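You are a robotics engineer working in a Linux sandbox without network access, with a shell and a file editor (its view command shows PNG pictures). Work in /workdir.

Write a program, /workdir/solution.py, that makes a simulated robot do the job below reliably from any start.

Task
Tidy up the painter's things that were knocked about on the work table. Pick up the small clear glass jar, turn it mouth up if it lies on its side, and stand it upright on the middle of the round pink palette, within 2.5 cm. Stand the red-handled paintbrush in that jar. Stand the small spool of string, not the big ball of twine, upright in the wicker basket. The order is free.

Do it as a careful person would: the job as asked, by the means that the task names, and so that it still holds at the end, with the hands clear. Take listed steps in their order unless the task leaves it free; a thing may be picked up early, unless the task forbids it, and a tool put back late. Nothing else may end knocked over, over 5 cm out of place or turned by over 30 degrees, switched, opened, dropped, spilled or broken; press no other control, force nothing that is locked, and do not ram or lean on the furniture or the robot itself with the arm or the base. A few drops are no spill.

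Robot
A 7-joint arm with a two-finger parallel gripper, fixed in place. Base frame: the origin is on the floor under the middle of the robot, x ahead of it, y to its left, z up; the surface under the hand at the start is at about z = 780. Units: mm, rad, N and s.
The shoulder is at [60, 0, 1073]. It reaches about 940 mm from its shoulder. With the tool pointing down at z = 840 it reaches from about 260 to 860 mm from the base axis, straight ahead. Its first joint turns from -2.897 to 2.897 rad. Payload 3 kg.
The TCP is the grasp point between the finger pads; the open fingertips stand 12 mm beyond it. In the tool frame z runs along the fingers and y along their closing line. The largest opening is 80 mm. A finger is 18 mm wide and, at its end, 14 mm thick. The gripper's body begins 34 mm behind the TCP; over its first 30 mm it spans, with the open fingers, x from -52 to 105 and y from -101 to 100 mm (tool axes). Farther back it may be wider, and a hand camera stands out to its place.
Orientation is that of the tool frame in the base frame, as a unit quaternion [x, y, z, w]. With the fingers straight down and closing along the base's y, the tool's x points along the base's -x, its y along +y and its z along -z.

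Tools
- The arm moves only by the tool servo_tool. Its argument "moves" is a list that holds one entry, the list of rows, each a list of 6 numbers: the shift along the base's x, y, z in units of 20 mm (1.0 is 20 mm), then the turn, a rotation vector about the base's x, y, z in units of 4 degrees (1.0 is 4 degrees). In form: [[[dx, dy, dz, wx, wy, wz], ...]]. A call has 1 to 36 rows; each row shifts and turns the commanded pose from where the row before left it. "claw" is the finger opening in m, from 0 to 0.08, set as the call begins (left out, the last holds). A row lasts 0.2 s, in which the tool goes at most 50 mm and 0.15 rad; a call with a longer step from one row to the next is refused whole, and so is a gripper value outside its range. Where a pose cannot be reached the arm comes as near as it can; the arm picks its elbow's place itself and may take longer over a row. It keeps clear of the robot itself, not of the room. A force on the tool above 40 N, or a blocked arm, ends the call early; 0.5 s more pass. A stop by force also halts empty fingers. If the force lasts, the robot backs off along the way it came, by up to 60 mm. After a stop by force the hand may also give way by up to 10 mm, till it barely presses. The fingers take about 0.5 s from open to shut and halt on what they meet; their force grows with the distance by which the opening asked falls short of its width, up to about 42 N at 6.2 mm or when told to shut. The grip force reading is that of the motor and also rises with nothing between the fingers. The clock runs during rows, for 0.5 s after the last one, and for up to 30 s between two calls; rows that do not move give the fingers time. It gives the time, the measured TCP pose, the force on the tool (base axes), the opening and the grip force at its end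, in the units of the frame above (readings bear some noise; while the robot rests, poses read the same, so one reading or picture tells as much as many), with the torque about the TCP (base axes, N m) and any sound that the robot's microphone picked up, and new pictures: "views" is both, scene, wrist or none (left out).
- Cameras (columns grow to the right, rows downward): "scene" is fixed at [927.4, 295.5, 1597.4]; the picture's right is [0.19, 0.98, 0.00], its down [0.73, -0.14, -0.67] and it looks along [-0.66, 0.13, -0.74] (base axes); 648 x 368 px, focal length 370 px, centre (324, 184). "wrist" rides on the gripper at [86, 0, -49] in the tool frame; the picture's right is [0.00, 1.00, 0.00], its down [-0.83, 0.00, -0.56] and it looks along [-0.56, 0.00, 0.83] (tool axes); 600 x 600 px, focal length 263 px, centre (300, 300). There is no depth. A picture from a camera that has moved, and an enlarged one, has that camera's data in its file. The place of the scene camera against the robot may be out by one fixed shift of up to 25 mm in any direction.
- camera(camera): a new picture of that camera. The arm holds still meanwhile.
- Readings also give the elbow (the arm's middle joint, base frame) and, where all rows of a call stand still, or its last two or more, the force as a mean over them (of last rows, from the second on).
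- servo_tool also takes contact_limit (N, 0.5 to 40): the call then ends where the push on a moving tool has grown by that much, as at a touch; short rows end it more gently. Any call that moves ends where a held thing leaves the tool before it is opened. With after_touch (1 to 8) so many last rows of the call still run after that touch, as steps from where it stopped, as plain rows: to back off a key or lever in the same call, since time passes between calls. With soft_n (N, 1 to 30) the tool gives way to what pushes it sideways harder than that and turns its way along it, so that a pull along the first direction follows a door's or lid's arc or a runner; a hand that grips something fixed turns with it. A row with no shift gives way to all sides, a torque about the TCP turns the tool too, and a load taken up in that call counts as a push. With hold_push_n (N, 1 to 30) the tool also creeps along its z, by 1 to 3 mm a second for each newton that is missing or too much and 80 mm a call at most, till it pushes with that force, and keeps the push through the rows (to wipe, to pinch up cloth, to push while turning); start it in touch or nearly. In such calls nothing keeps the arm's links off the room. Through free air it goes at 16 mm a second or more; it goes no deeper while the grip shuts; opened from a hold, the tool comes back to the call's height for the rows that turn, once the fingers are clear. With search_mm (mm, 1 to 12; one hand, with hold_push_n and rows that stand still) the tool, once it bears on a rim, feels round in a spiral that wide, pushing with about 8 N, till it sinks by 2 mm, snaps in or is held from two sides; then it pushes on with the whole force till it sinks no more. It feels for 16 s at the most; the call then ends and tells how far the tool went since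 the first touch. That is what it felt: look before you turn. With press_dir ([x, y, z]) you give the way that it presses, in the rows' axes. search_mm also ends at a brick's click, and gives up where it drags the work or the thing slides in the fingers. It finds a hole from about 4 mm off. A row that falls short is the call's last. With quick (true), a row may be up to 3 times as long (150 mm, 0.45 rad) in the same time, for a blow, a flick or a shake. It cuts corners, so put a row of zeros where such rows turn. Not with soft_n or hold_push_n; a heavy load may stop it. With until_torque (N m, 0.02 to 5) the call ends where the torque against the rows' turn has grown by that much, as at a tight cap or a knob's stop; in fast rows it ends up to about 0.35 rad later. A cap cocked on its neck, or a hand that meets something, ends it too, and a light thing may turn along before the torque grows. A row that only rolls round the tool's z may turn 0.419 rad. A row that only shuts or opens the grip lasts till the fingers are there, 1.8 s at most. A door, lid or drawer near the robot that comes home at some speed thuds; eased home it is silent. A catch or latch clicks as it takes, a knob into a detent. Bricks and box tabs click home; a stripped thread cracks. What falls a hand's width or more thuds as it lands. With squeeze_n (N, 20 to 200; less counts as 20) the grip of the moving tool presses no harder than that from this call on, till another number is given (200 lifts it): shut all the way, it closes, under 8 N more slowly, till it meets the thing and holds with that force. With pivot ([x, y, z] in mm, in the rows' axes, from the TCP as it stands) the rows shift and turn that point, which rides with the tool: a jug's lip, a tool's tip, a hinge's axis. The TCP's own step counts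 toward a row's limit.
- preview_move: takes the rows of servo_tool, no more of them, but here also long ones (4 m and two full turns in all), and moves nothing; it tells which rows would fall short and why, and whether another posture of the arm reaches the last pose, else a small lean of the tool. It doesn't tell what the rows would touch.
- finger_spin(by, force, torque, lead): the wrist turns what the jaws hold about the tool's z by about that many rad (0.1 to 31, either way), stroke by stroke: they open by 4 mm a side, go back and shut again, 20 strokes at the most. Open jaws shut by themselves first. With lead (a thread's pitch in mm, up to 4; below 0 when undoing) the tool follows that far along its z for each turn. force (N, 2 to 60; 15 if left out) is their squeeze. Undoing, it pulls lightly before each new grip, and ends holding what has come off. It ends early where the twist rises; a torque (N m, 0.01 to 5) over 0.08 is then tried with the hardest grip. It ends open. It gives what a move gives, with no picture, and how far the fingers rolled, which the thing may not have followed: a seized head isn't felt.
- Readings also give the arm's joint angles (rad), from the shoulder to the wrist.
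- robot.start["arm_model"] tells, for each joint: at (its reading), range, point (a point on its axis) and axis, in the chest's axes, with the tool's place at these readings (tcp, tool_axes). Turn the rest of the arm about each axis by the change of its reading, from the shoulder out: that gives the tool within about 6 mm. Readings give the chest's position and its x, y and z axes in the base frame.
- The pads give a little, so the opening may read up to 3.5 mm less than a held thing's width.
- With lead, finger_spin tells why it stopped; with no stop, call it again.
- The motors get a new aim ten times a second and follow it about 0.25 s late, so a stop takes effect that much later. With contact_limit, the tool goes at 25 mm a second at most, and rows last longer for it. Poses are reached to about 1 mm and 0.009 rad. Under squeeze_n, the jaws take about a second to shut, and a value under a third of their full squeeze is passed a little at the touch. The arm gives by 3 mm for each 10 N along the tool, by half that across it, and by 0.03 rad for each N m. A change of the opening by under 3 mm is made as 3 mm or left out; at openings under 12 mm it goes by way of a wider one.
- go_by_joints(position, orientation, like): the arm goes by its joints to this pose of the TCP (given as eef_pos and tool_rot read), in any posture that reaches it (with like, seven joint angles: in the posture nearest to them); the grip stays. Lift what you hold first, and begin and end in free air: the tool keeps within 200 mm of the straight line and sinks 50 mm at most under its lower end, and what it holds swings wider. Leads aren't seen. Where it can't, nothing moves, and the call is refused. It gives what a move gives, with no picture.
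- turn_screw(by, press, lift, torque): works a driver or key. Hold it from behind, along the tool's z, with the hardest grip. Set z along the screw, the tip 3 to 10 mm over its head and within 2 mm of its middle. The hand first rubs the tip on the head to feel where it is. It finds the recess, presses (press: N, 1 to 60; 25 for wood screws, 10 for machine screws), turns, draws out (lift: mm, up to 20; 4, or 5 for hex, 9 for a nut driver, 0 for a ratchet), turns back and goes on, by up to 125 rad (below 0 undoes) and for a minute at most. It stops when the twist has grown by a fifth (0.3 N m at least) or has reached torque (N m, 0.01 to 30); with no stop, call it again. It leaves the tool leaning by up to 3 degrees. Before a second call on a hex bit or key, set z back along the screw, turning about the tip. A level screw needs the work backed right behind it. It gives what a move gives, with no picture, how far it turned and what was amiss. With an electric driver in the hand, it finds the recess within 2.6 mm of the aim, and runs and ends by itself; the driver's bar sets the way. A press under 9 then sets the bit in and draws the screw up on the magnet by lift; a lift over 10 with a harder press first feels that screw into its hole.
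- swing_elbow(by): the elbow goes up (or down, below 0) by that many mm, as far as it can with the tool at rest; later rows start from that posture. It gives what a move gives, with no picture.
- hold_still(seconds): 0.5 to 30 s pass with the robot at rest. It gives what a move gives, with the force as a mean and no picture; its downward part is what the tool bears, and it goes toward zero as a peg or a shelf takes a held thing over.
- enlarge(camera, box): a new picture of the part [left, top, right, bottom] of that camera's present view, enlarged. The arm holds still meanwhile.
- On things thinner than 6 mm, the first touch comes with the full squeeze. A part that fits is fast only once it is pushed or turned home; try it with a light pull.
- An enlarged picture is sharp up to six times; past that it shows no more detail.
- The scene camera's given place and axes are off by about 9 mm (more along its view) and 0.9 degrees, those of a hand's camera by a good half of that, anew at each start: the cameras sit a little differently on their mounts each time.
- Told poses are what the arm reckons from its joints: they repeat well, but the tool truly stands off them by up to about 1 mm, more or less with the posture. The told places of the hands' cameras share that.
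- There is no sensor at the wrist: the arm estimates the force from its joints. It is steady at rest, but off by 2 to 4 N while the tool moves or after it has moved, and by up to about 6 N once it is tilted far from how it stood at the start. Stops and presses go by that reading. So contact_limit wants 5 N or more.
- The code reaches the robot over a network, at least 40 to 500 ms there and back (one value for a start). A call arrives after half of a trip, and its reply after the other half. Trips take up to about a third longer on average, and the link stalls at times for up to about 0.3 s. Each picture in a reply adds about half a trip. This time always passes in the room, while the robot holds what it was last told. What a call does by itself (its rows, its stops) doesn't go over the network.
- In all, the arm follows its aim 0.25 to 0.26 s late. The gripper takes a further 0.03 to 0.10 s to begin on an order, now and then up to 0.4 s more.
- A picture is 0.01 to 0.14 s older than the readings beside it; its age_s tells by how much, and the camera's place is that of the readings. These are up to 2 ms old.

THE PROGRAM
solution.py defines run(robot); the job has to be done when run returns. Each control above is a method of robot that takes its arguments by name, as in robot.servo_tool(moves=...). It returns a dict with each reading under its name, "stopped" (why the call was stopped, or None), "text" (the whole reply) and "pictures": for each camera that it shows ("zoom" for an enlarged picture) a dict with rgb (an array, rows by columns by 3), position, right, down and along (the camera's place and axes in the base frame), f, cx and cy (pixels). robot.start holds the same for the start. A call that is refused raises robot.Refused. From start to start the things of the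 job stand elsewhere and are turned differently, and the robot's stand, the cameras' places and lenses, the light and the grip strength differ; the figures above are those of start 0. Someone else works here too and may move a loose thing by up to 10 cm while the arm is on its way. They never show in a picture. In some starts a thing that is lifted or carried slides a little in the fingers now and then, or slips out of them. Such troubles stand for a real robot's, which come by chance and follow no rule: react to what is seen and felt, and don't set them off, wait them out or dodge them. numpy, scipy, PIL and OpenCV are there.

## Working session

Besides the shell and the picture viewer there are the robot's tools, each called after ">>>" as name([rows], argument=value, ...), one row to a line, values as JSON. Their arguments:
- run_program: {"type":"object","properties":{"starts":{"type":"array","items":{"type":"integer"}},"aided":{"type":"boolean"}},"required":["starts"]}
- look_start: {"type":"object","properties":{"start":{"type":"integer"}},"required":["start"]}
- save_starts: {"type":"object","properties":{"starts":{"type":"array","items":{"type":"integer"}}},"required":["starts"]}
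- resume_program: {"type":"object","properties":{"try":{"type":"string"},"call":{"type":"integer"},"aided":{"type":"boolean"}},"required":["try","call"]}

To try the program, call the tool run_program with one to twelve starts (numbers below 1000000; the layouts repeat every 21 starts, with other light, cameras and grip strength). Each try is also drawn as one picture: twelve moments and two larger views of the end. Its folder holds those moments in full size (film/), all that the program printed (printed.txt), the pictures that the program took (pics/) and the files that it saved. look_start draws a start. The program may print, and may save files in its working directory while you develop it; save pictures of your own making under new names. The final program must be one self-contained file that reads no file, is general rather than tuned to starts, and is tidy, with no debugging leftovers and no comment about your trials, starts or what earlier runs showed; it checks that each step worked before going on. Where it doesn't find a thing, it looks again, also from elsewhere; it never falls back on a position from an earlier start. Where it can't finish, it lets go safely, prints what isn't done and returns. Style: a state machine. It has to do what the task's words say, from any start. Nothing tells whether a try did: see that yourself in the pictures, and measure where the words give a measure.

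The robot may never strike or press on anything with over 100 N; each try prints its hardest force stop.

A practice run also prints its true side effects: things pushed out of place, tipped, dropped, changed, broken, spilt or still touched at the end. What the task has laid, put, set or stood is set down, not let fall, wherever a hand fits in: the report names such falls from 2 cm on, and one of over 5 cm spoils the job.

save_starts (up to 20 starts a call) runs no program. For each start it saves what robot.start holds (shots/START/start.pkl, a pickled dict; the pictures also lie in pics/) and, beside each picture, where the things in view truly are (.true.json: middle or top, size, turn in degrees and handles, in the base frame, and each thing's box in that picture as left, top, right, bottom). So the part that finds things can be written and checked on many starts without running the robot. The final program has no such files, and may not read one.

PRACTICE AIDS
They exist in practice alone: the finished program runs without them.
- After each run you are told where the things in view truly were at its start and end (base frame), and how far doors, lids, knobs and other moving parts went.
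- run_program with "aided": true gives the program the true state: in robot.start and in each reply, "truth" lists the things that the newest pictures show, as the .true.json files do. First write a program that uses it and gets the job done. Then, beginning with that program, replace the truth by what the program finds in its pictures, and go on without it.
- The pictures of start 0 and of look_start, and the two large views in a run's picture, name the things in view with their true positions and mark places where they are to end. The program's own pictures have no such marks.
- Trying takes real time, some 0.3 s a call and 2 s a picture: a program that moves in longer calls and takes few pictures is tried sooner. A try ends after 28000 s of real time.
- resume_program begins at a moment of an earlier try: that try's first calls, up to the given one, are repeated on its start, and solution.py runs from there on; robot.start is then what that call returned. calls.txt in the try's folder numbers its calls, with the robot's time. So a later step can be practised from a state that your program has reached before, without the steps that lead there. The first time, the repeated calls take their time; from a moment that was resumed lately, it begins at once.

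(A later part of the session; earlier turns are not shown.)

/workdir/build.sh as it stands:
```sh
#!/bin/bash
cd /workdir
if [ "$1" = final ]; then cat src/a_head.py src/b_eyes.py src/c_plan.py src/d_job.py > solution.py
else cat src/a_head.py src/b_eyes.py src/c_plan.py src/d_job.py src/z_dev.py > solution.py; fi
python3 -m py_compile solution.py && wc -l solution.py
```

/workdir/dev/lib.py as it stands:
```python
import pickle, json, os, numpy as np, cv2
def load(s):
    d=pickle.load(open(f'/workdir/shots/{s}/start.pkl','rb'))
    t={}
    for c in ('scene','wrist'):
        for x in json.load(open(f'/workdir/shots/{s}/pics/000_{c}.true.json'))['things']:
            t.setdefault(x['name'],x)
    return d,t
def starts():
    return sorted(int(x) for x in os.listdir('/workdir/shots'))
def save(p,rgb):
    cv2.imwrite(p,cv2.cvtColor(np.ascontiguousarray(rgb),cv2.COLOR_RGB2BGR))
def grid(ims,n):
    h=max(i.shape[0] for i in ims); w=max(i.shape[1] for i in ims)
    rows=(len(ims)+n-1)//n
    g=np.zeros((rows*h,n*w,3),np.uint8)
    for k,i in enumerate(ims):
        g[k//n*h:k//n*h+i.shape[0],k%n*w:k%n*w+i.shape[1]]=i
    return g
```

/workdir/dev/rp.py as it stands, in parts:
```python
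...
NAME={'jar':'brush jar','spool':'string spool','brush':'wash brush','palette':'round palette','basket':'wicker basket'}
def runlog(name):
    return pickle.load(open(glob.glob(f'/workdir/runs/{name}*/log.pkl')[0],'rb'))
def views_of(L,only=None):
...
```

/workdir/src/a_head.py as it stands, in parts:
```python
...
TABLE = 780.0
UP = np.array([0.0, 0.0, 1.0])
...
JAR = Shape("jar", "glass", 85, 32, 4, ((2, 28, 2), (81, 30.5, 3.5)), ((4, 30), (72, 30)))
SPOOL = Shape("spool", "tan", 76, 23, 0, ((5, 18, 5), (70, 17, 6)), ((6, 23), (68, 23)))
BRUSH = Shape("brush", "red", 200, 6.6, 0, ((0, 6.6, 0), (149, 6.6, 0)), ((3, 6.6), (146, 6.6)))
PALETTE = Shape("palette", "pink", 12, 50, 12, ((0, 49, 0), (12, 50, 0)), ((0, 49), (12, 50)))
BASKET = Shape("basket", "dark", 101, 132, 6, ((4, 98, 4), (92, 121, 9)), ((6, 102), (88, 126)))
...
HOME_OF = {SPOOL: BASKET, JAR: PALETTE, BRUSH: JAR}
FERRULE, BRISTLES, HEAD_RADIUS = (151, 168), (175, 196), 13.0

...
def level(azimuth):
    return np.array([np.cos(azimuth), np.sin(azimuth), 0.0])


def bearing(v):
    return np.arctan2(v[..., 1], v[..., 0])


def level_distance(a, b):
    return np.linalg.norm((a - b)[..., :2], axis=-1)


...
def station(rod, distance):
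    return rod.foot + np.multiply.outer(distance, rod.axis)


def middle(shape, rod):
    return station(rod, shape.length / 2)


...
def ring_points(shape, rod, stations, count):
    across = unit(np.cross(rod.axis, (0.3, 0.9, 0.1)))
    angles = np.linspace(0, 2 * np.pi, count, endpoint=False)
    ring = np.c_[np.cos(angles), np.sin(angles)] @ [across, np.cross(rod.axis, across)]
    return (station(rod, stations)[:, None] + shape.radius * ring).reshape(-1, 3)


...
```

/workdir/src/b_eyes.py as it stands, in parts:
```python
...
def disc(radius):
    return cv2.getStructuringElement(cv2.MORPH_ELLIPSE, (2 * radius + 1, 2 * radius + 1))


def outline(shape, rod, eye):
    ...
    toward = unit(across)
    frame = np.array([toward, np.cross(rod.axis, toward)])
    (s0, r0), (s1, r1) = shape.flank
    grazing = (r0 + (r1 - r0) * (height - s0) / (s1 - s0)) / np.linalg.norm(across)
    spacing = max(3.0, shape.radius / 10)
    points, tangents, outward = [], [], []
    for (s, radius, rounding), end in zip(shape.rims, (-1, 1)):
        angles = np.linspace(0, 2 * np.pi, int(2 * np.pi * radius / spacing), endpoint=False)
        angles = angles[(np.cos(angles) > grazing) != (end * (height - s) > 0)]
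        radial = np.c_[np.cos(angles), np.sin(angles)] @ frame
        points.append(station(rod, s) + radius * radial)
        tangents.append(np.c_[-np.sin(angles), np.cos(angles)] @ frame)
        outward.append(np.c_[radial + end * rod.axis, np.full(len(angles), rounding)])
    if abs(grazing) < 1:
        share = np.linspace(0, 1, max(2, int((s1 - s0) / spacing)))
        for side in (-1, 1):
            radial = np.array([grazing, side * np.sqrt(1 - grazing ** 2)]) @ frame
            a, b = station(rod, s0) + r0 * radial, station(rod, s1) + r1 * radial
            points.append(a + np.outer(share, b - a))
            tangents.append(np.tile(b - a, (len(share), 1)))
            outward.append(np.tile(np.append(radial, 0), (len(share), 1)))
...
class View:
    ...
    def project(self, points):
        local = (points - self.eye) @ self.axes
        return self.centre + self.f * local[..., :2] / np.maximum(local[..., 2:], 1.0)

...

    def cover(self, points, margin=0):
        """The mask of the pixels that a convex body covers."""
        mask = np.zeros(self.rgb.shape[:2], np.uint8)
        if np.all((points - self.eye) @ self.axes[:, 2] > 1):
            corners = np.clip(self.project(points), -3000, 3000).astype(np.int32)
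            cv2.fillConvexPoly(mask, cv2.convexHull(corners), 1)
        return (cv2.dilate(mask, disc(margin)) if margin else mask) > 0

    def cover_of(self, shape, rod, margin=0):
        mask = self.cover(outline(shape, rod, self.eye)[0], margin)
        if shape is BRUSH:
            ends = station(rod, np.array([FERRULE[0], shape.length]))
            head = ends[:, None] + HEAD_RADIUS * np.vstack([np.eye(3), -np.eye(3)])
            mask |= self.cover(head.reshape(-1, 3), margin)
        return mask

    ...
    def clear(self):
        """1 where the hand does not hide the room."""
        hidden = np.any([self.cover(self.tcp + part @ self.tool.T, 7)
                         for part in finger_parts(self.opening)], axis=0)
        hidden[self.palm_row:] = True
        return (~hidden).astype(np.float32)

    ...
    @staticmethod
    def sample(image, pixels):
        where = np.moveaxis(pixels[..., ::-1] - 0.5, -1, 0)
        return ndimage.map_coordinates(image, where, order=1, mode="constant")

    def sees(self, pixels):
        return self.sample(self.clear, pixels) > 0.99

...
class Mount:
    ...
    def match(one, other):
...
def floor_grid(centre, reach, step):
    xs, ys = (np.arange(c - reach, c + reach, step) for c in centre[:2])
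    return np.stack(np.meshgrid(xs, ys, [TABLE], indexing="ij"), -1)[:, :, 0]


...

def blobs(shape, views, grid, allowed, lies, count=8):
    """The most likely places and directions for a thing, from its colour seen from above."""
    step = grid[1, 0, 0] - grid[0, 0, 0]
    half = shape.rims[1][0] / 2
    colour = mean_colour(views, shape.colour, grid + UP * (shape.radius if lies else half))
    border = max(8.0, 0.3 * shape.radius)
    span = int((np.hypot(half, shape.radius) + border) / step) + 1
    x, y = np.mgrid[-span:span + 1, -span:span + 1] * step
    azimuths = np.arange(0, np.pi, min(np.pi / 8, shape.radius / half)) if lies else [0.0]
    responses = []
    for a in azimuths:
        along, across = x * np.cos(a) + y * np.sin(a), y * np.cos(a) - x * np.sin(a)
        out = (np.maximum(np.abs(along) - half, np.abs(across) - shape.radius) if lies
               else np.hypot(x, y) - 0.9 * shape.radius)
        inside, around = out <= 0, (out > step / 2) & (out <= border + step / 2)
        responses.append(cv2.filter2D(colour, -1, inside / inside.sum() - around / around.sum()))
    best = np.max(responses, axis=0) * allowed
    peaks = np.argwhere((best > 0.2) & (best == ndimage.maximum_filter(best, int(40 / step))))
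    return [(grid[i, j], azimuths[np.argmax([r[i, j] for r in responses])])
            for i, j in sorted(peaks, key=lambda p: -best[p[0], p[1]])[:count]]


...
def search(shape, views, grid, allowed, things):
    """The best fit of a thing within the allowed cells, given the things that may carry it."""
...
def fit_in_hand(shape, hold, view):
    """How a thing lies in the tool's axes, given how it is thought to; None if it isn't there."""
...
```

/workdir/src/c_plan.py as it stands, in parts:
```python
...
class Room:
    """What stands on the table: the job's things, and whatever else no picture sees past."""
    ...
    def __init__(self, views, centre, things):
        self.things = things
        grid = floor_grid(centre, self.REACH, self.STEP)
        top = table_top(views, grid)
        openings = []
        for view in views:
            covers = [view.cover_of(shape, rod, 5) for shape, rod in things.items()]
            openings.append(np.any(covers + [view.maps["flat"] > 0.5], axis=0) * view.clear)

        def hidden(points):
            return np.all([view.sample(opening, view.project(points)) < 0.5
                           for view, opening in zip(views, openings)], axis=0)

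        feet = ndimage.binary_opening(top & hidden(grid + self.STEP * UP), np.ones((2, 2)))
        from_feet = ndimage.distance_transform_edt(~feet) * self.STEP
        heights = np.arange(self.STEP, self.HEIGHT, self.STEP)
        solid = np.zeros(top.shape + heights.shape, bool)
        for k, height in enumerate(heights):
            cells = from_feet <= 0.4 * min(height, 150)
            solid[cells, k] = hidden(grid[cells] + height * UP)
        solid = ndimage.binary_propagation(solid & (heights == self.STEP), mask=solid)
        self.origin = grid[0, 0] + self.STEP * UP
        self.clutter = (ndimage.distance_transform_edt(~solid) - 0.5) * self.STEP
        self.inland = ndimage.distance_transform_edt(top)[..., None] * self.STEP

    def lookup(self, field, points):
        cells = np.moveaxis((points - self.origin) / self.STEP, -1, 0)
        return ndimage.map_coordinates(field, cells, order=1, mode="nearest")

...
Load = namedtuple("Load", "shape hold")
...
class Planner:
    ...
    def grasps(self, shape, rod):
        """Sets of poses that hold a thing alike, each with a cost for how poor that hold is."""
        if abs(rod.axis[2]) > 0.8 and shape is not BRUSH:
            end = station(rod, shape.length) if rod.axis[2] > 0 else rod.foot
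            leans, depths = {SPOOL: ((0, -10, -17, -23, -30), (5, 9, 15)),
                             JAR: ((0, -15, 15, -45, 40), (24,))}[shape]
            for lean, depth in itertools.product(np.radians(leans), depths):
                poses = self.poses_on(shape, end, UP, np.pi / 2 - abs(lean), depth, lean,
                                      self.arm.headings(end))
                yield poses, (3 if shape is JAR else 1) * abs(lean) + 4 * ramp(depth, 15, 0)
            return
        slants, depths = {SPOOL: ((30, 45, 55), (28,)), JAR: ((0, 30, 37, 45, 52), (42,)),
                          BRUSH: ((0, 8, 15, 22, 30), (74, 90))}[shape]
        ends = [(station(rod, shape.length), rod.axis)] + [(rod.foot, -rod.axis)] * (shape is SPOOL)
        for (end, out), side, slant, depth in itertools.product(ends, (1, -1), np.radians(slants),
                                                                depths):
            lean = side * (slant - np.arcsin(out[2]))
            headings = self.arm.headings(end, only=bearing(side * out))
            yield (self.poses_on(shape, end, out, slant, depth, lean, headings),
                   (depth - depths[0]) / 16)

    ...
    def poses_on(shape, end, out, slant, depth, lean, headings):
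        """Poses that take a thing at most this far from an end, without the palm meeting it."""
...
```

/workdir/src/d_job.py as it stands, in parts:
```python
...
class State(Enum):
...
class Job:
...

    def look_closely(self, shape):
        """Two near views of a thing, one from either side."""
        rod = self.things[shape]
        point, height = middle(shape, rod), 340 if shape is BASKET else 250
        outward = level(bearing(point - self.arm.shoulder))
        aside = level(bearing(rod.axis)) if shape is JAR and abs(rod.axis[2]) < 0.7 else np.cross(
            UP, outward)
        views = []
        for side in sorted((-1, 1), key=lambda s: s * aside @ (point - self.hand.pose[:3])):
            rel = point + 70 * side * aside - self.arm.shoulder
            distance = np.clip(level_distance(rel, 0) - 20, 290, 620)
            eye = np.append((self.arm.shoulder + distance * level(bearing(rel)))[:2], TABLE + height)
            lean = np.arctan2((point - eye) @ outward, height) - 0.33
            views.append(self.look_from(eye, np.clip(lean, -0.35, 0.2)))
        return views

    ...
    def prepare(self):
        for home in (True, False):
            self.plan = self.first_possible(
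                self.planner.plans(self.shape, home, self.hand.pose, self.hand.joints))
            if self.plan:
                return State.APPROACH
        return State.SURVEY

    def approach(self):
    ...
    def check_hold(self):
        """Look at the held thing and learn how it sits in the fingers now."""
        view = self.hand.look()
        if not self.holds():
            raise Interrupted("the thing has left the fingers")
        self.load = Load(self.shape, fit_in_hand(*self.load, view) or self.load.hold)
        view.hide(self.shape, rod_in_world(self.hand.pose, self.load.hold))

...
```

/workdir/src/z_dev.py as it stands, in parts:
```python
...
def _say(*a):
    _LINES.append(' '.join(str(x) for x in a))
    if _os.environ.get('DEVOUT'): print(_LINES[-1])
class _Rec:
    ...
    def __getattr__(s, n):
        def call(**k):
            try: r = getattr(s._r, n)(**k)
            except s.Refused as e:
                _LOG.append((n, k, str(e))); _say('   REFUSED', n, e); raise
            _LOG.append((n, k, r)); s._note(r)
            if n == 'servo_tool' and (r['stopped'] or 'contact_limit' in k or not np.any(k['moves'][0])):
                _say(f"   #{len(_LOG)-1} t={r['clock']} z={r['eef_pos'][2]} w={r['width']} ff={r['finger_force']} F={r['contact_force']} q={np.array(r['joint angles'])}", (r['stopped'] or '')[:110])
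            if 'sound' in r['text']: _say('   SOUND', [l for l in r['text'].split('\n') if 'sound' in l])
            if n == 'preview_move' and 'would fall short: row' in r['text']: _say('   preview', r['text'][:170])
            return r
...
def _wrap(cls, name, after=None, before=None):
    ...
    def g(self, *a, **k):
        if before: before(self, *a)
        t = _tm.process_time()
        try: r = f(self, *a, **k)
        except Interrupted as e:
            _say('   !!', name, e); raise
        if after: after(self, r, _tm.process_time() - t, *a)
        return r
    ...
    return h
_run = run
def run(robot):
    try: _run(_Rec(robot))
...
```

View /workdir/dev/t.png

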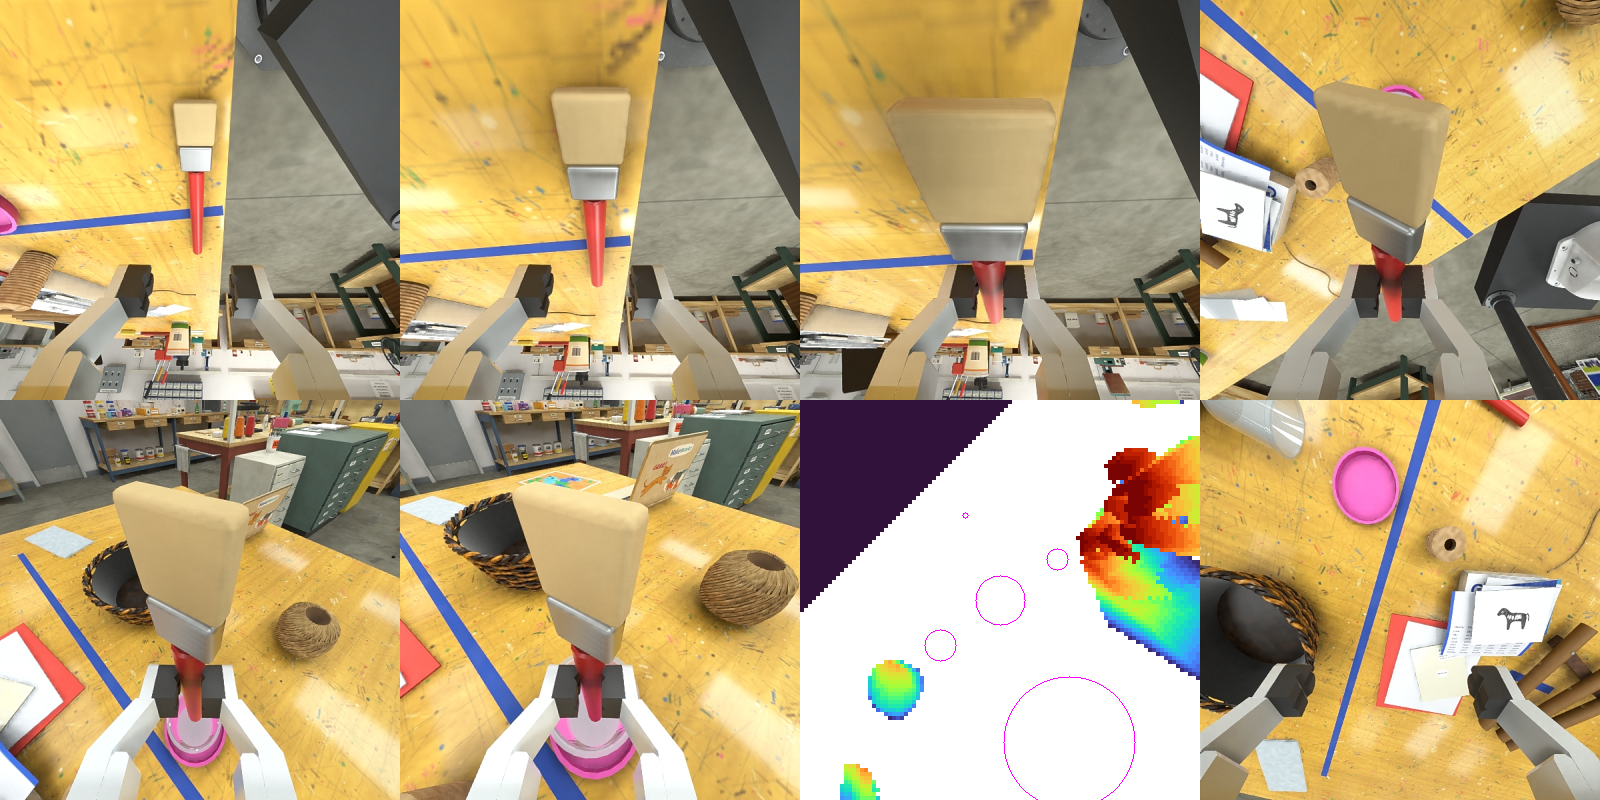

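```bash
cd /workdir; python3 - <<'EOF'
p='src/b_eyes.py'; s=open(p).read()
s=s.replace('''    def cover(self, points, margin=0):''','''    def from_above(self, image, grid, height):
        """An image laid out on the cells of a floor grid that is raised by a height."""
        origin = grid[0, 0]
        span = np.c_[grid[0, 1] - origin, grid[1, 0] - origin, origin + height * UP - self.eye]
        lens = np.c_[self.f * np.eye(3, 2), np.append(self.centre - 0.5, 1)]
        return cv2.warpPerspective(image, lens @ self.axes.T @ span, grid.shape[1::-1],
                                   flags=cv2.INTER_LINEAR | cv2.WARP_INVERSE_MAP)

    def cover(self, points, margin=0):''')
s=s.replace('''def blobs(''','''def patterned_tops(views, grid):
    """Points where all the views show the same pattern: they lie on top of something."""
    def mean(image):
        return cv2.blur(image, (7, 7))

    greys = [cv2.GaussianBlur(view.rgb.mean(2, dtype=np.float32), (0, 0),
                              2.0 * view.f / (view.eye[2] - TABLE)) for view in views]
    best, tops = np.zeros(grid.shape[:2]), np.full(grid.shape[:2], np.nan)
    for height in np.arange(0, 140, 3.0):
        total = energy = count = 0
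        for view, grey in zip(views, greys):
            shown = (mean(view.from_above(view.clear, grid, height)) > 0.99).astype(np.float32)
            pattern = view.from_above(grey, grid, height)
            pattern -= mean(pattern)
            pattern *= shown / np.sqrt(mean(pattern ** 2) + 9)
            total, energy, count = total + pattern, energy + pattern ** 2, count + shown
        agreement = mean((total ** 2 - energy) / np.maximum(count * (count - 1), 1))
        agreement = np.where(agreement > np.where(count > 2, 0.55, 0.75), agreement, 0)
        tops[agreement > 0.9 * best] = height
        best = np.maximum(best, agreement)
    return (grid + tops[..., None] * UP)[best > 0]


def blobs(''')
open(p,'w').write(s)
p='src/c_plan.py'; s=open(p).read()
a=s.index("        openings = []"); b=s.index("        feet = ndimage")
s=s[:a]+'''        tops = patterned_tops(views, floor_grid(centre, self.REACH, 4.0))
        floors = [self.free_down_to(view, tops) for view in views]

        def hidden(points):
            return np.all([view.sample(floor, view.project(points), 0) < TABLE + self.HEIGHT
                           - points[..., 2] for view, floor in zip(views, floors)], axis=0)

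'''+s[b:]
s=s.replace('''    def lookup(self''','''    def free_down_to(self, view, tops):
        """For each pixel, how far down from the top of the map its ray is known to be free."""
        depth = np.zeros(view.clear.shape, np.float32)
        pixels = view.project(tops)
        shown = view.sees(pixels)
        columns, rows = pixels[shown].astype(int).T
        np.maximum.at(depth, (rows, columns), TABLE + self.HEIGHT - 6 - tops[shown, 2])
        depth = cv2.morphologyEx(depth, cv2.MORPH_CLOSE, disc(4))
        covers = [view.cover_of(shape, rod, 5) for shape, rod in self.things.items()]
        depth[np.any(covers + [view.maps["flat"] > 0.5], axis=0)] = self.HEIGHT
        return depth * view.clear

    def lookup(self''')
open(p,'w').write(s)
p='src/b_eyes.py'; s=open(p).read()
s=s.replace('''    def sample(image, pixels):
        where = np.moveaxis(pixels[..., ::-1] - 0.5, -1, 0)
        return ndimage.map_coordinates(image, where, order=1, mode="constant")''','''    def sample(image, pixels, order=1):
        where = np.moveaxis(pixels[..., ::-1] - 0.5, -1, 0)
        return ndimage.map_coordinates(image, where, order=order, mode="constant")''')
open(p,'w').write(s)
EOF
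cat >> dev/rp.py <<'EOF'
def true_things(vs):
    T={}
    for v in vs: T.update(v.truth)
    things={}
    for sh in (PALETTE,BASKET,SPOOL,JAR,BRUSH):
        t=T[NAME[sh.name]]; c=np.array(t.get('centre',t.get('top')),float); g=floor_grid(c,300,4.); things[sh]=search(sh,vs,g,level_distance(g,c)<120,things).rod
    return things,T
def room_image(room,k=3):
    h=((room.clutter<0)*np.arange(1,33)*8).max(2); im=cv2.applyColorMap(np.clip(h,0,255).astype(np.uint8),cv2.COLORMAP_TURBO)[...,::-1].copy(); im[(h==0)&(room.inland[...,0]>0)]=255
    im=cv2.resize(im,None,fx=k,fy=k,interpolation=0)
    for sh,r in room.things.items():
        p=(middle(sh,r)-room.origin)/8*k; cv2.circle(im,(int(p[1]),int(p[0])),int(sh.radius/8*k),(255,0,255),1)
    return im
EOF
cat > dev/t4.py <<'EOF'
exec(open('/workdir/dev/rp.py').read())
ims=[];b=[];c=[]
for run in ('007_start0','007_start2','007_start3','007_start5'):
    L=runlog(run); V=views_of(L[:17]); vs=[V[k] for k in (2,4,6,8,10,12,14,16)]; things,T=true_things(vs)
    t0=time.time(); room=Room(vs,things[PALETTE].foot,things); print(time.time()-t0)
    ims.append(room_image(room,2)); g=floor_grid(things[PALETTE].foot,760,4.); tp=patterned_tops(vs,g)
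    H=np.full(g.shape[:2],-1.); ij=((tp-g[0,0])[:,:2]/4).round().astype(int); H[ij[:,0],ij[:,1]]=tp[:,2]-780
    im=cv2.applyColorMap(np.clip(H,0,255).astype(np.uint8),cv2.COLORMAP_TURBO)[...,::-1].copy(); im[H<0]=255; b.append(im)
    c.append((sum(v.from_above((v.rgb*v.clear[...,None]).astype(np.float32),g,0) for v in vs[:4])/np.maximum(sum(v.from_above(v.clear,g,0) for v in vs[:4]),.01)[...,None]).astype(np.uint8))
save('/workdir/dev/t.png',grid(ims+b+c,4))
EOF
python3 dev/t4.py
```

```text
1.3834428787231445
1.3013203144073486
1.2368497848510742
1.2480127811431885
```

View /workdir/dev/t.png

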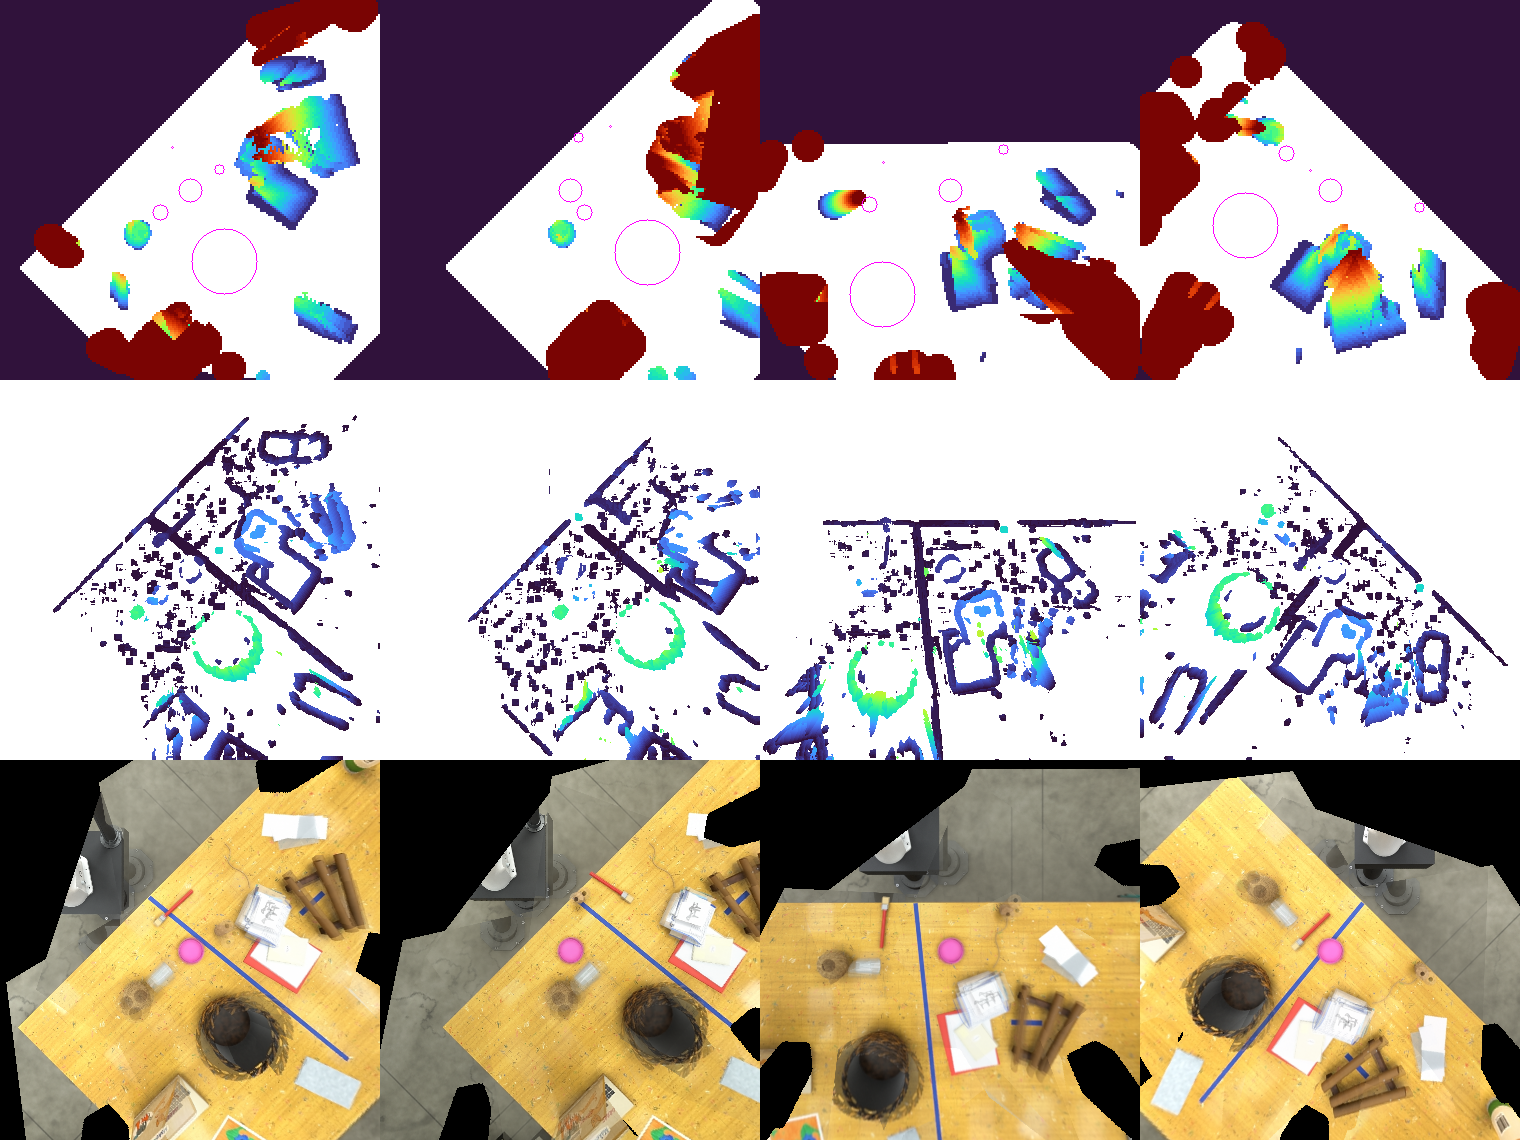

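```bash
cd /workdir; python3 - <<'EOF'
p='src/b_eyes.py'; s=open(p).read()
s=s.replace('''        angles = angles[(np.cos(angles) > grazing) != (end * (height - s) > 0)]
''','''        in_ferrule = shape.name == BRUSH.name and end > 0
        angles = angles[(np.cos(angles) > grazing) != (end * (height - s) > 0 and not in_ferrule)]
''')
s=s.replace('''        outward.append(np.c_[radial + end * rod.axis, np.full(len(angles), rounding)])''','''        outward.append(np.c_[radial * (not in_ferrule) + end * rod.axis,
                             np.full(len(angles), rounding)])''')
s=s.replace('''            ends = station(rod, np.array([FERRULE[0], shape.length]))
            head = ends[:, None] + HEAD_RADIUS * np.vstack([np.eye(3), -np.eye(3)])
            mask |= self.cover(head.reshape(-1, 3), margin)
''','''            head = ring_points(shape._replace(radius=HEAD_RADIUS), rod, [FERRULE[0], shape.length], 12)
            mask |= self.cover(head, margin)
''')
s=s.replace('''        if np.all((points - self.eye) @ self.axes[:, 2] > 1):
            corners = np.clip(self.project(points), -3000, 3000).astype(np.int32)
''','''        points = points[(points - self.eye) @ self.axes[:, 2] > 5]
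        if len(points):
            corners = np.clip(self.project(points), -9000, 9000).astype(np.int32)
''')
open(p,'w').write(s)
p='src/a_head.py'; s=open(p).read()
s=s.replace("(175, 196), 13.0","(175, 196), 14.5")
open(p,'w').write(s)
p='src/c_plan.py'; s=open(p).read()
s=s.replace("cv2.MORPH_CLOSE, disc(4))","cv2.MORPH_CLOSE, disc(6))")
s=s.replace('''            yield (self.poses_on(shape, end, out, slant, depth, lean, headings),
                   (depth - depths[0]) / 16)''','''            blinded = shape is BRUSH and side > 0
            yield (self.poses_on(shape, end, out, slant, depth, lean, headings),
                   (depth - depths[0]) / 16 + 6 * blinded)''')
open(p,'w').write(s)
p='src/d_job.py'; s=open(p).read()
s=s.replace('''        self.load = Load(self.shape, fit_in_hand(*self.load, view) or self.load.hold)
''','''        bristles_hide_it = self.shape is BRUSH and self.load.hold.axis[0] > 0
        if not bristles_hide_it:
            self.load = Load(self.shape, fit_in_hand(*self.load, view) or self.load.hold)
''')
a=s.index("    def look_closely("); b=s.index("        views = []\n        for side")
s=s[:a]+'''    def look_closely(self, shape):
        """Two near views of a thing, one from either side; other sides at each new try."""
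        rod, retry = self.things[shape], self.tries[self.shape] - 1
        point, height = middle(shape, rod), 340 if shape is BASKET else 250
        outward = level(bearing(point - self.arm.shoulder))
        aside = bearing(rod.axis) if shape is JAR and abs(rod.axis[2]) < 0.7 else bearing(outward) + np.pi / 2
        aside = (70 + 25 * min(retry, 2)) * level(aside + 1.1 * retry)
'''+s[b:]
s=s.replace("rel = point + 70 * side * aside","rel = point + side * aside")
s=s.replace('''                return State.APPROACH
        return State.SURVEY
''','''                return State.APPROACH
        return State.CHOOSE
''')
open(p,'w').write(s)
p='src/z_dev.py'; s=open(p).read()
s=s.replace("_run = run\n","""_wrap(Hand, 'glide', before=lambda h, path, *a: _say(f'   carry top {np.atleast_2d(path)[:, 2].max() - 780:.0f}') if a == (24,) else None)
_run = run
""")
s=s.replace("r['text'][:170]","r['text'][17:110]")
open(p,'w').write(s)
EOF
./build.sh; cat > dev/sum.sh <<'EOF'
#!/bin/bash
# only the unusual lines of runs
python3 - "$@" <<'PY'
import sys,re,glob
for a in sys.argv[1:]:
  for d in sorted(glob.glob(f'/workdir/runs/{a}*'),key=lambda d:int(d.split('start')[-1])):
    print('=====',d.split('/')[-1]); out=[]; st=''; tops=[]
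    for l in open(d+'/dev.txt').read().split('\n'):
        l=re.sub(r' +',' ',l).replace('[ ','[').replace(' ]',']')
        if re.match(r'[A-Z_]+ #',l): w=l.split(); st=w[0][:4]+w[1]; continue
        if m:=re.match(r' carry top (\d+)',l): tops.append(m[1]); continue
        m=re.match(r' (search|refit) (\w+) ([-\d.]+).*err \[([^\]]*)\]',l)
        if m:
            e=max(abs(float(x)) for x in m[4].split())
            if float(m[3])>(0.5 if m[2]=='jar' else .6) and e<(7 if m[2] in('basket','palette') else 5): continue
        m=re.match(r' hold sc ([\d.]+) d=(\d+).*err \[([^\]]*)\]',l)
        if m and int(m[2])<6 and max(abs(float(x)) for x in m[3].split())<5: continue
        if re.match(r' #',l):
            if 'stopped' not in l or 'changed by as much' in l: continue
            l=re.sub(r' (t=\S+|ff=\S+|q=\[.*?\])','',l)
        if ' plan cost' in l:
            if not st.startswith('PREP'): continue
            l=re.sub(r' hold=.*','',l)
        if l: out.append(st+l[:170])
    print('\n'.join(out),'| tops',*tops)
PY
EOF
chmod +x dev/sum.sh
```

```text
1489 solution.py
```

>>> run_program(starts=[0,6,7,8,10,12], aided=true)

```text
start 0: the program ran to its end; ended at 298 s after 147 calls; force stops 0; side effects: none; picture: runs/008_start0/film.png
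truly, at the start (base frame, mm): brush jar middle [398.0, 378.0, 811.0], turned -140.0 degrees; round palette middle [308.0, 499.0, 786.0], turned 6.0 degrees; string spool middle [227.0, 614.0, 818.0], turned 28.0 degrees; wicker basket top [594.0, 641.0, 786.0], turned -31.0 degrees; wash brush middle [137.0, 431.0, 786.0], turned -48.0 degrees; wash brush jar top [425.0, 350.0, 810.0], turned -140.0 degrees
truly, at the end (base frame, mm): brush jar middle [307.0, 498.0, 834.0], turned 164.0 degrees; round palette middle [308.0, 499.0, 786.0], turned 7.0 degrees; string spool middle [594.0, 636.0, 824.0], turned 18.0 degrees; wicker basket top [594.0, 641.0, 786.0], turned -31.0 degrees; wash brush middle [306.0, 498.0, 896.0], turned -22.0 degrees; wash brush jar top [307.0, 498.0, 796.0], turned 164.0 degrees
truly, parts that move: stickered laptop lid turns from 0 (shut) to 135 (open) degrees: 107 at the start, 107 to 107 on the way, 107 at the end
grasp was interrupted: the thing has left the fingers
Done.

start 6: the program ran to its end; ended at 617 s after 494 calls; force stops 0; side effects: none; picture: runs/008_start6/film.png
truly, at the start (base frame, mm): brush jar middle [499.0, -64.0, 811.0], turned 175.0 degrees; round palette middle [523.0, 79.0, 786.0], turned 3.0 degrees; string spool middle [462.0, 307.0, 818.0], turned 175.0 degrees; wicker basket top [965.0, 14.0, 786.0], turned -2.0 degrees; wash brush middle [369.0, -14.0, 786.0], turned -110.0 degrees; wash brush jar top [498.0, -103.0, 810.0], turned 175.0 degrees; twine ball middle [490.0, -186.0, 829.0], turned 90.0 degrees
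truly, at the end (base frame, mm): brush jar middle [523.0, 80.0, 834.0], turned 131.0 degrees; round palette middle [523.0, 79.0, 786.0], turned 3.0 degrees; string spool middle [925.0, 13.0, 824.0], turned 152.0 degrees; wicker basket top [965.0, 14.0, 786.0], turned -2.0 degrees; wash brush middle [506.0, 100.0, 887.0], turned 127.0 degrees; wash brush jar top [523.0, 80.0, 796.0], turned 131.0 degrees; card set middle [605.0, 383.0, 828.0], turned 117.0 degrees; card set middle [599.0, 387.0, 825.0], turned 112.0 degrees; paperback book middle [593.0, 365.0, 797.0], turned 110.0 degrees; card set middle [590.0, 388.0, 819.0], turned 108.0 degrees; class timetable middle [643.0, 382.0, 808.0], its own corners [[741.0, 330.0, 791.0], [677.0, 488.0, 789.0], [542.0, 433.0, 814.0], [606.0, 276.0, 814.0]], 100% lying open; twine ball middle [490.0, -186.0, 829.0], turned 90.0 degrees; card packet middle [784.0, 356.0, 789.0], turned 126.0 degrees; red folder middle [796.0, 329.0, 782.0], turned 104.0 degrees
truly, parts that move: stickered laptop lid turns from 0 (shut) to 135 (open) degrees: 107 at the start, 107 to 107 on the way, 107 at the end
terrupted: the arm fell short
recover was interrupted: the arm fell short
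recover was interrupted: the arm fell short
recover was interrupted: the arm fell short
recover was interrupted: the arm fell short
recover was interrupted: the arm fell short
recover was interrupted: the arm fell short
recover was interrupted: the arm fell short
recover was interrupted: the arm fell short
recover was interrupted: the arm fell short
recover was interrupted: the arm fell short
recover was interrupted: the arm fell short
recover was interrupted: the arm fell short
recover was interrupted: the arm fell short
recover was interrupted: the arm fell short
recover was interrupted: the arm fell short
recover was interrupted: the arm fell short
recover was interrupted: the arm fell short
recover was interrupted: the arm fell short
recover was interrupted: the arm fell short
recover was interrupted: the arm fell short
recover was interrupted: the arm fell short
recover was interrupted: the arm fell short
recover was interrupted: the arm fell short
recover was interrupted: the arm fell short
recover was interrupted: the arm fell short
recover was interrupted: the arm fell short
recover was interrupted: the arm fell short
recover was interrupted: the arm fell short
recover was interrupted: the arm fell short
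recover was interrupted: the arm fell short
recover was interrupted: the arm fell short
recover was interrupted: the arm fell short
recover was interrupted: the arm fell short
recover was interrupted: the arm fell short
recover was interrupted: the arm fell short
recover was interrupted: the arm fell short
recover was interrupted: the arm fell short
recover was interrupted: the arm fell short
recover was interrupted: the arm fell short
recover was interrupted: the arm fell short
recover was interrupted: the arm fell short
recover was interrupted: the arm fell short
recover was interrupted: the arm fell short
recover was interrupted: the arm fell short
recover was interrupted: the arm fell short
recover was interrupted: the arm fell short
recover was interrupted: the arm fell short
recover was interrupted: the arm fell short
recover was interrupted: the arm fell short
recover was interrupted: the arm fell short
recover was interrupted: the arm fell short
recover was interrupted: the arm fell short
recover was interrupted: the arm fell short
recover was interrupted: the arm fell short
recover was interrupted: the arm fell short
recover was interrupted: the arm fell short
Done.

start 7: the program ran to its end; ended at 355 s after 184 calls; force stops 0; side effects: none; picture: runs/008_start7/film.png
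truly, at the start (base frame, mm): brush jar middle [499.0, -14.0, 811.0], turned 175.0 degrees; round palette middle [602.0, 83.0, 786.0], turned -134.0 degrees; string spool middle [365.0, 336.0, 818.0], turned 11.0 degrees; wicker basket top [895.0, 5.0, 786.0], turned 96.0 degrees; wash brush middle [348.0, 209.0, 786.0], turned -148.0 degrees; wash brush jar top [498.0, -53.0, 810.0], turned 175.0 degrees; twine ball middle [490.0, -136.0, 829.0], turned 90.0 degrees
truly, at the end (base frame, mm): brush jar middle [604.0, 86.0, 834.0], turned 92.0 degrees; round palette middle [602.0, 83.0, 786.0], turned -134.0 degrees; string spool middle [890.0, 8.0, 824.0], turned 31.0 degrees; wicker basket top [895.0, 5.0, 786.0], turned 96.0 degrees; wash brush middle [348.0, 209.0, 786.0], turned -148.0 degrees; wash brush jar top [604.0, 86.0, 796.0], turned 92.0 degrees; twine offcut middle [410.0, 504.0, 782.0]; card set middle [590.0, 438.0, 819.0], turned 108.0 degrees; card set middle [588.0, 443.0, 816.0], turned 116.0 degrees; card set middle [595.0, 436.0, 822.0], turned 120.0 degrees; card set middle [599.0, 437.0, 825.0], turned 112.0 degrees; paperback book middle [593.0, 415.0, 797.0], turned 110.0 degrees; card set middle [605.0, 433.0, 828.0], turned 117.0 degrees; class timetable middle [643.0, 432.0, 808.0], its own corners [[741.0, 380.0, 791.0], [677.0, 538.0, 789.0], [542.0, 483.0, 814.0], [606.0, 326.0, 814.0]], 100% lying open
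truly, parts that move: stickered laptop lid turns from 0 (shut) to 135 (open) degrees: 107 at the start, 107 to 107 on the way, 107 at the end
set_down was interrupted: the hand met something
grasp was interrupted: the thing has left the fingers
recover was interrupted: the arm fell short
Not done: the brush does not stand in the jar

start 8: the program ran to its end; ended at 284 s after 143 calls; force stops 0; side effects: none; picture: runs/008_start8/film.png
truly, at the start (base frame, mm): brush jar middle [434.0, 414.0, 811.0], turned -140.0 degrees; round palette middle [356.0, 509.0, 786.0], turned 142.0 degrees; string spool middle [209.0, 386.0, 818.0], turned -177.0 degrees; wicker basket top [654.0, 607.0, 786.0], turned 115.0 degrees; wash brush middle [83.0, 510.0, 786.0], turned 121.0 degrees; wash brush jar top [461.0, 386.0, 810.0], turned -140.0 degrees; twine ball middle [514.0, 321.0, 829.0], turned 135.0 degrees
truly, at the end (base frame, mm): brush jar middle [355.0, 510.0, 834.0], turned -165.0 degrees; round palette middle [357.0, 509.0, 786.0], turned 143.0 degrees; string spool middle [651.0, 605.0, 824.0], turned -92.0 degrees; wicker basket top [654.0, 607.0, 786.0], turned 115.0 degrees; wash brush middle [360.0, 483.0, 887.0], turned -80.0 degrees; wash brush jar top [355.0, 510.0, 796.0], turned -165.0 degrees
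truly, parts that move: stickered laptop lid turns from 0 (shut) to 135 (open) degrees: 107 at the start, 107 to 107 on the way, 107 at the end
grasp was interrupted: the thing is not before the fingers
Done.

start 10: the program ran to its end; ended at 229 s after 116 calls; force stops 0; side effects: none; picture: runs/008_start10/film.png
truly, at the start (base frame, mm): brush jar middle [344.0, 292.0, 811.0], turned 64.0 degrees; round palette middle [354.0, 519.0, 786.0], turned 0.0 degrees; string spool middle [125.0, 614.0, 818.0], turned -23.0 degrees; wicker basket top [538.0, 696.0, 786.0], turned -45.0 degrees; wash brush middle [35.0, 537.0, 786.0], turned 134.0 degrees; wash brush jar top [379.0, 277.0, 810.0], turned 64.0 degrees; twine offcut middle [-31.0, 681.0, 782.0]
truly, at the end (base frame, mm): brush jar middle [353.0, 520.0, 834.0], turned 30.0 degrees; round palette middle [354.0, 519.0, 786.0], turned 0.0 degrees; string spool middle [537.0, 692.0, 824.0], turned -22.0 degrees; wicker basket top [538.0, 697.0, 786.0], turned -45.0 degrees; wash brush middle [351.0, 521.0, 896.0], turned 17.0 degrees; wash brush jar top [353.0, 520.0, 796.0], turned 30.0 degrees
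truly, parts that move: stickered laptop lid turns from 0 (shut) to 135 (open) degrees: 107 at the start, 107 to 107 on the way, 107 at the end
Done.

start 12: the program ran to its end; ended at 214 s after 116 calls; force stops 0; side effects: none; picture: runs/008_start12/film.png
truly, at the start (base frame, mm): brush jar middle [499.0, 186.0, 811.0], turned 175.0 degrees; round palette middle [474.0, 406.0, 786.0], turned -65.0 degrees; string spool middle [433.0, 647.0, 818.0], turned -76.0 degrees; wicker basket top [919.0, 166.0, 786.0], turned 160.0 degrees; wash brush middle [332.0, 442.0, 786.0], turned -107.0 degrees; wash brush jar top [498.0, 147.0, 810.0], turned 175.0 degrees; twine ball middle [490.0, 64.0, 829.0], turned 90.0 degrees
truly, at the end (base frame, mm): brush jar middle [475.0, 407.0, 834.0], turned 106.0 degrees; round palette middle [474.0, 406.0, 786.0], turned -65.0 degrees; string spool middle [915.0, 166.0, 824.0], turned -65.0 degrees; wicker basket top [919.0, 166.0, 786.0], turned 160.0 degrees; wash brush middle [475.0, 407.0, 896.0], turned 180.0 degrees; wash brush jar top [475.0, 407.0, 796.0], turned 106.0 degrees; twine ball middle [490.0, 64.0, 829.0], turned 90.0 degrees
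truly, parts that move: stickered laptop lid turns from 0 (shut) to 135 (open) degrees: 107 at the start, 107 to 107 on the way, 107 at the end
Done.
```

```bash
cd /workdir; dev/sum.sh 008 | head -120
```

```text
===== 008_start0
PREP#16 plan cost 4.3 of 24 home=True g=[227. 615. 841.][419. -17.] s=[593. 638. 847.][409. -17.]
PREP#52 plan cost 3.1 of 20 home=True g=[382. 397. 820.][313. -47.] s=[310. 496. 860.][303. 38.]
GRAS#55 !! grasp the thing has left the fingers
PREP#80 plan cost 3.0 of 21 home=True g=[382. 396. 818.][316. -42.] s=[312. 497. 861.][333. 45.]
PREP#116 plan cost 2.5 of 13 home=True g=[158. 409. 796.][133. -22.] s=[314. 495. 926.][333. 68.]
CARR#126 hold sc 0.98 d=8 [115. -2. 58.] 70.1 w=10.8 at [238. 454. 1070.] err [0.02 2.83 0.2] tilt41 mine69 | tops 192 188 121 113 291 290 250
===== 008_start6
PREP#16 plan cost 11.3 of 18 home=True g=[462. 307. 851.][367. -23.] s=[926. 14. 857.][345. -23.]
PREP#52 plan cost 3.0 of 24 home=True g=[500. -37. 820.][269. -40.] s=[525. 75. 861.][294. 45.]
PREP#88 plan cost 3.8 of 12 home=True g=[359. -42. 796.][70. -22.] s=[517. 87. 925.][130. 68.]
GRAS#91 hold sc 0.96 d=10 [114. -1. 53.] 71.4 w=12.5 at [359. -42. 816.] err [-2.28 -3.84 -2.33] tilt1 mine93
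SET_#101 hold sc 0.89 d=2 [113. 0. 52.] 71.1 w=12.5 at [514. 89. 1027.] err [1.73 -1.48 5.81] tilt93 mine0
RELE#106 !! glide the arm fell short
RELE#106 !! release the arm fell short
RECO#108 !! glide the arm fell short
RECO#108 !! recover the arm fell short
RECO#110 !! glide the arm fell short
RECO#110 !! recover the arm fell short
RECO#112 !! glide the arm fell short
RECO#112 !! recover the arm fell short
RECO#114 !! glide the arm fell short
RECO#114 !! recover the arm fell short
RECO#116 !! glide the arm fell short
RECO#116 !! recover the arm fell short
RECO#118 !! glide the arm fell short
RECO#118 !! recover the arm fell short
RECO#120 !! glide the arm fell short
RECO#120 !! recover the arm fell short
RECO#122 !! glide the arm fell short
RECO#122 !! recover the arm fell short
RECO#124 !! glide the arm fell short
RECO#124 !! recover the arm fell short
RECO#126 !! glide the arm fell short
RECO#126 !! recover the arm fell short
RECO#128 !! glide the arm fell short
RECO#128 !! recover the arm fell short
RECO#130 !! glide the arm fell short
RECO#130 !! recover the arm fell short
RECO#132 !! glide the arm fell short
RECO#132 !! recover the arm fell short
RECO#134 !! glide the arm fell short
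RECO#134 !! recover the arm fell short
RECO#136 !! glide the arm fell short
RECO#136 !! recover the arm fell short
RECO#138 !! glide the arm fell short
RECO#138 !! recover the arm fell short
RECO#140 !! glide the arm fell short
RECO#140 !! recover the arm fell short
RECO#142 !! glide the arm fell short
RECO#142 !! recover the arm fell short
RECO#144 !! glide the arm fell short
RECO#144 !! recover the arm fell short
RECO#146 !! glide the arm fell short
RECO#146 !! recover the arm fell short
RECO#148 !! glide the arm fell short
RECO#148 !! recover the arm fell short
RECO#150 !! glide the arm fell short
RECO#150 !! recover the arm fell short
RECO#152 !! glide the arm fell short
RECO#152 !! recover the arm fell short
RECO#154 !! glide the arm fell short
RECO#154 !! recover the arm fell short
RECO#156 !! glide the arm fell short
RECO#156 !! recover the arm fell short
RECO#158 !! glide the arm fell short
RECO#158 !! recover the arm fell short
RECO#160 !! glide the arm fell short
RECO#160 !! recover the arm fell short
RECO#162 !! glide the arm fell short
RECO#162 !! recover the arm fell short
RECO#164 !! glide the arm fell short
RECO#164 !! recover the arm fell short
RECO#166 !! glide the arm fell short
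RECO#166 !! recover the arm fell short
RECO#168 !! glide the arm fell short
RECO#168 !! recover the arm fell short
RECO#170 !! glide the arm fell short
RECO#170 !! recover the arm fell short
RECO#172 !! glide the arm fell short
RECO#172 !! recover the arm fell short
RECO#174 !! glide the arm fell short
RECO#174 !! recover the arm fell short
RECO#176 !! glide the arm fell short
RECO#176 !! recover the arm fell short
RECO#178 !! glide the arm fell short
RECO#178 !! recover the arm fell short
RECO#180 !! glide the arm fell short
RECO#180 !! recover the arm fell short
RECO#182 !! glide the arm fell short
RECO#182 !! recover the arm fell short
RECO#184 !! glide the arm fell short
RECO#184 !! recover the arm fell short
RECO#186 !! glide the arm fell short
RECO#186 !! recover the arm fell short
RECO#188 !! glide the arm fell short
RECO#188 !! recover the arm fell short
RECO#190 !! glide the arm fell short
RECO#190 !! recover the arm fell short
RECO#192 !! glide the arm fell short
RECO#192 !! recover the arm fell short
RECO#194 !! glide the arm fell short
RECO#194 !! recover the arm fell short
RECO#196 !! glide the arm fell short
RECO#196 !! recover the arm fell short
RECO#198 !! glide the arm fell short
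RECO#198 !! recover the arm fell short
RECO#200 !! glide the arm fell short
RECO#200 !! recover the arm fell short
RECO#202 !! glide the arm fell short
RECO#202 !! recover the arm fell short
RECO#204 !! glide the arm fell short
RECO#204 !! recover the arm fell short
RECO#206 !! glide the arm fell short
RECO#206 !! recover the arm fell short
RECO#208 !! glide the arm fell short
RECO#208 !! recover the arm fell short
RECO#210 !! glide the arm fell short
RECO#210 !! recover the arm fell short
RECO#212 !! glide the arm fell shortException ignored on flushing sys.stdout:
BrokenPipeError: [Errno 32] Broken pipe
```

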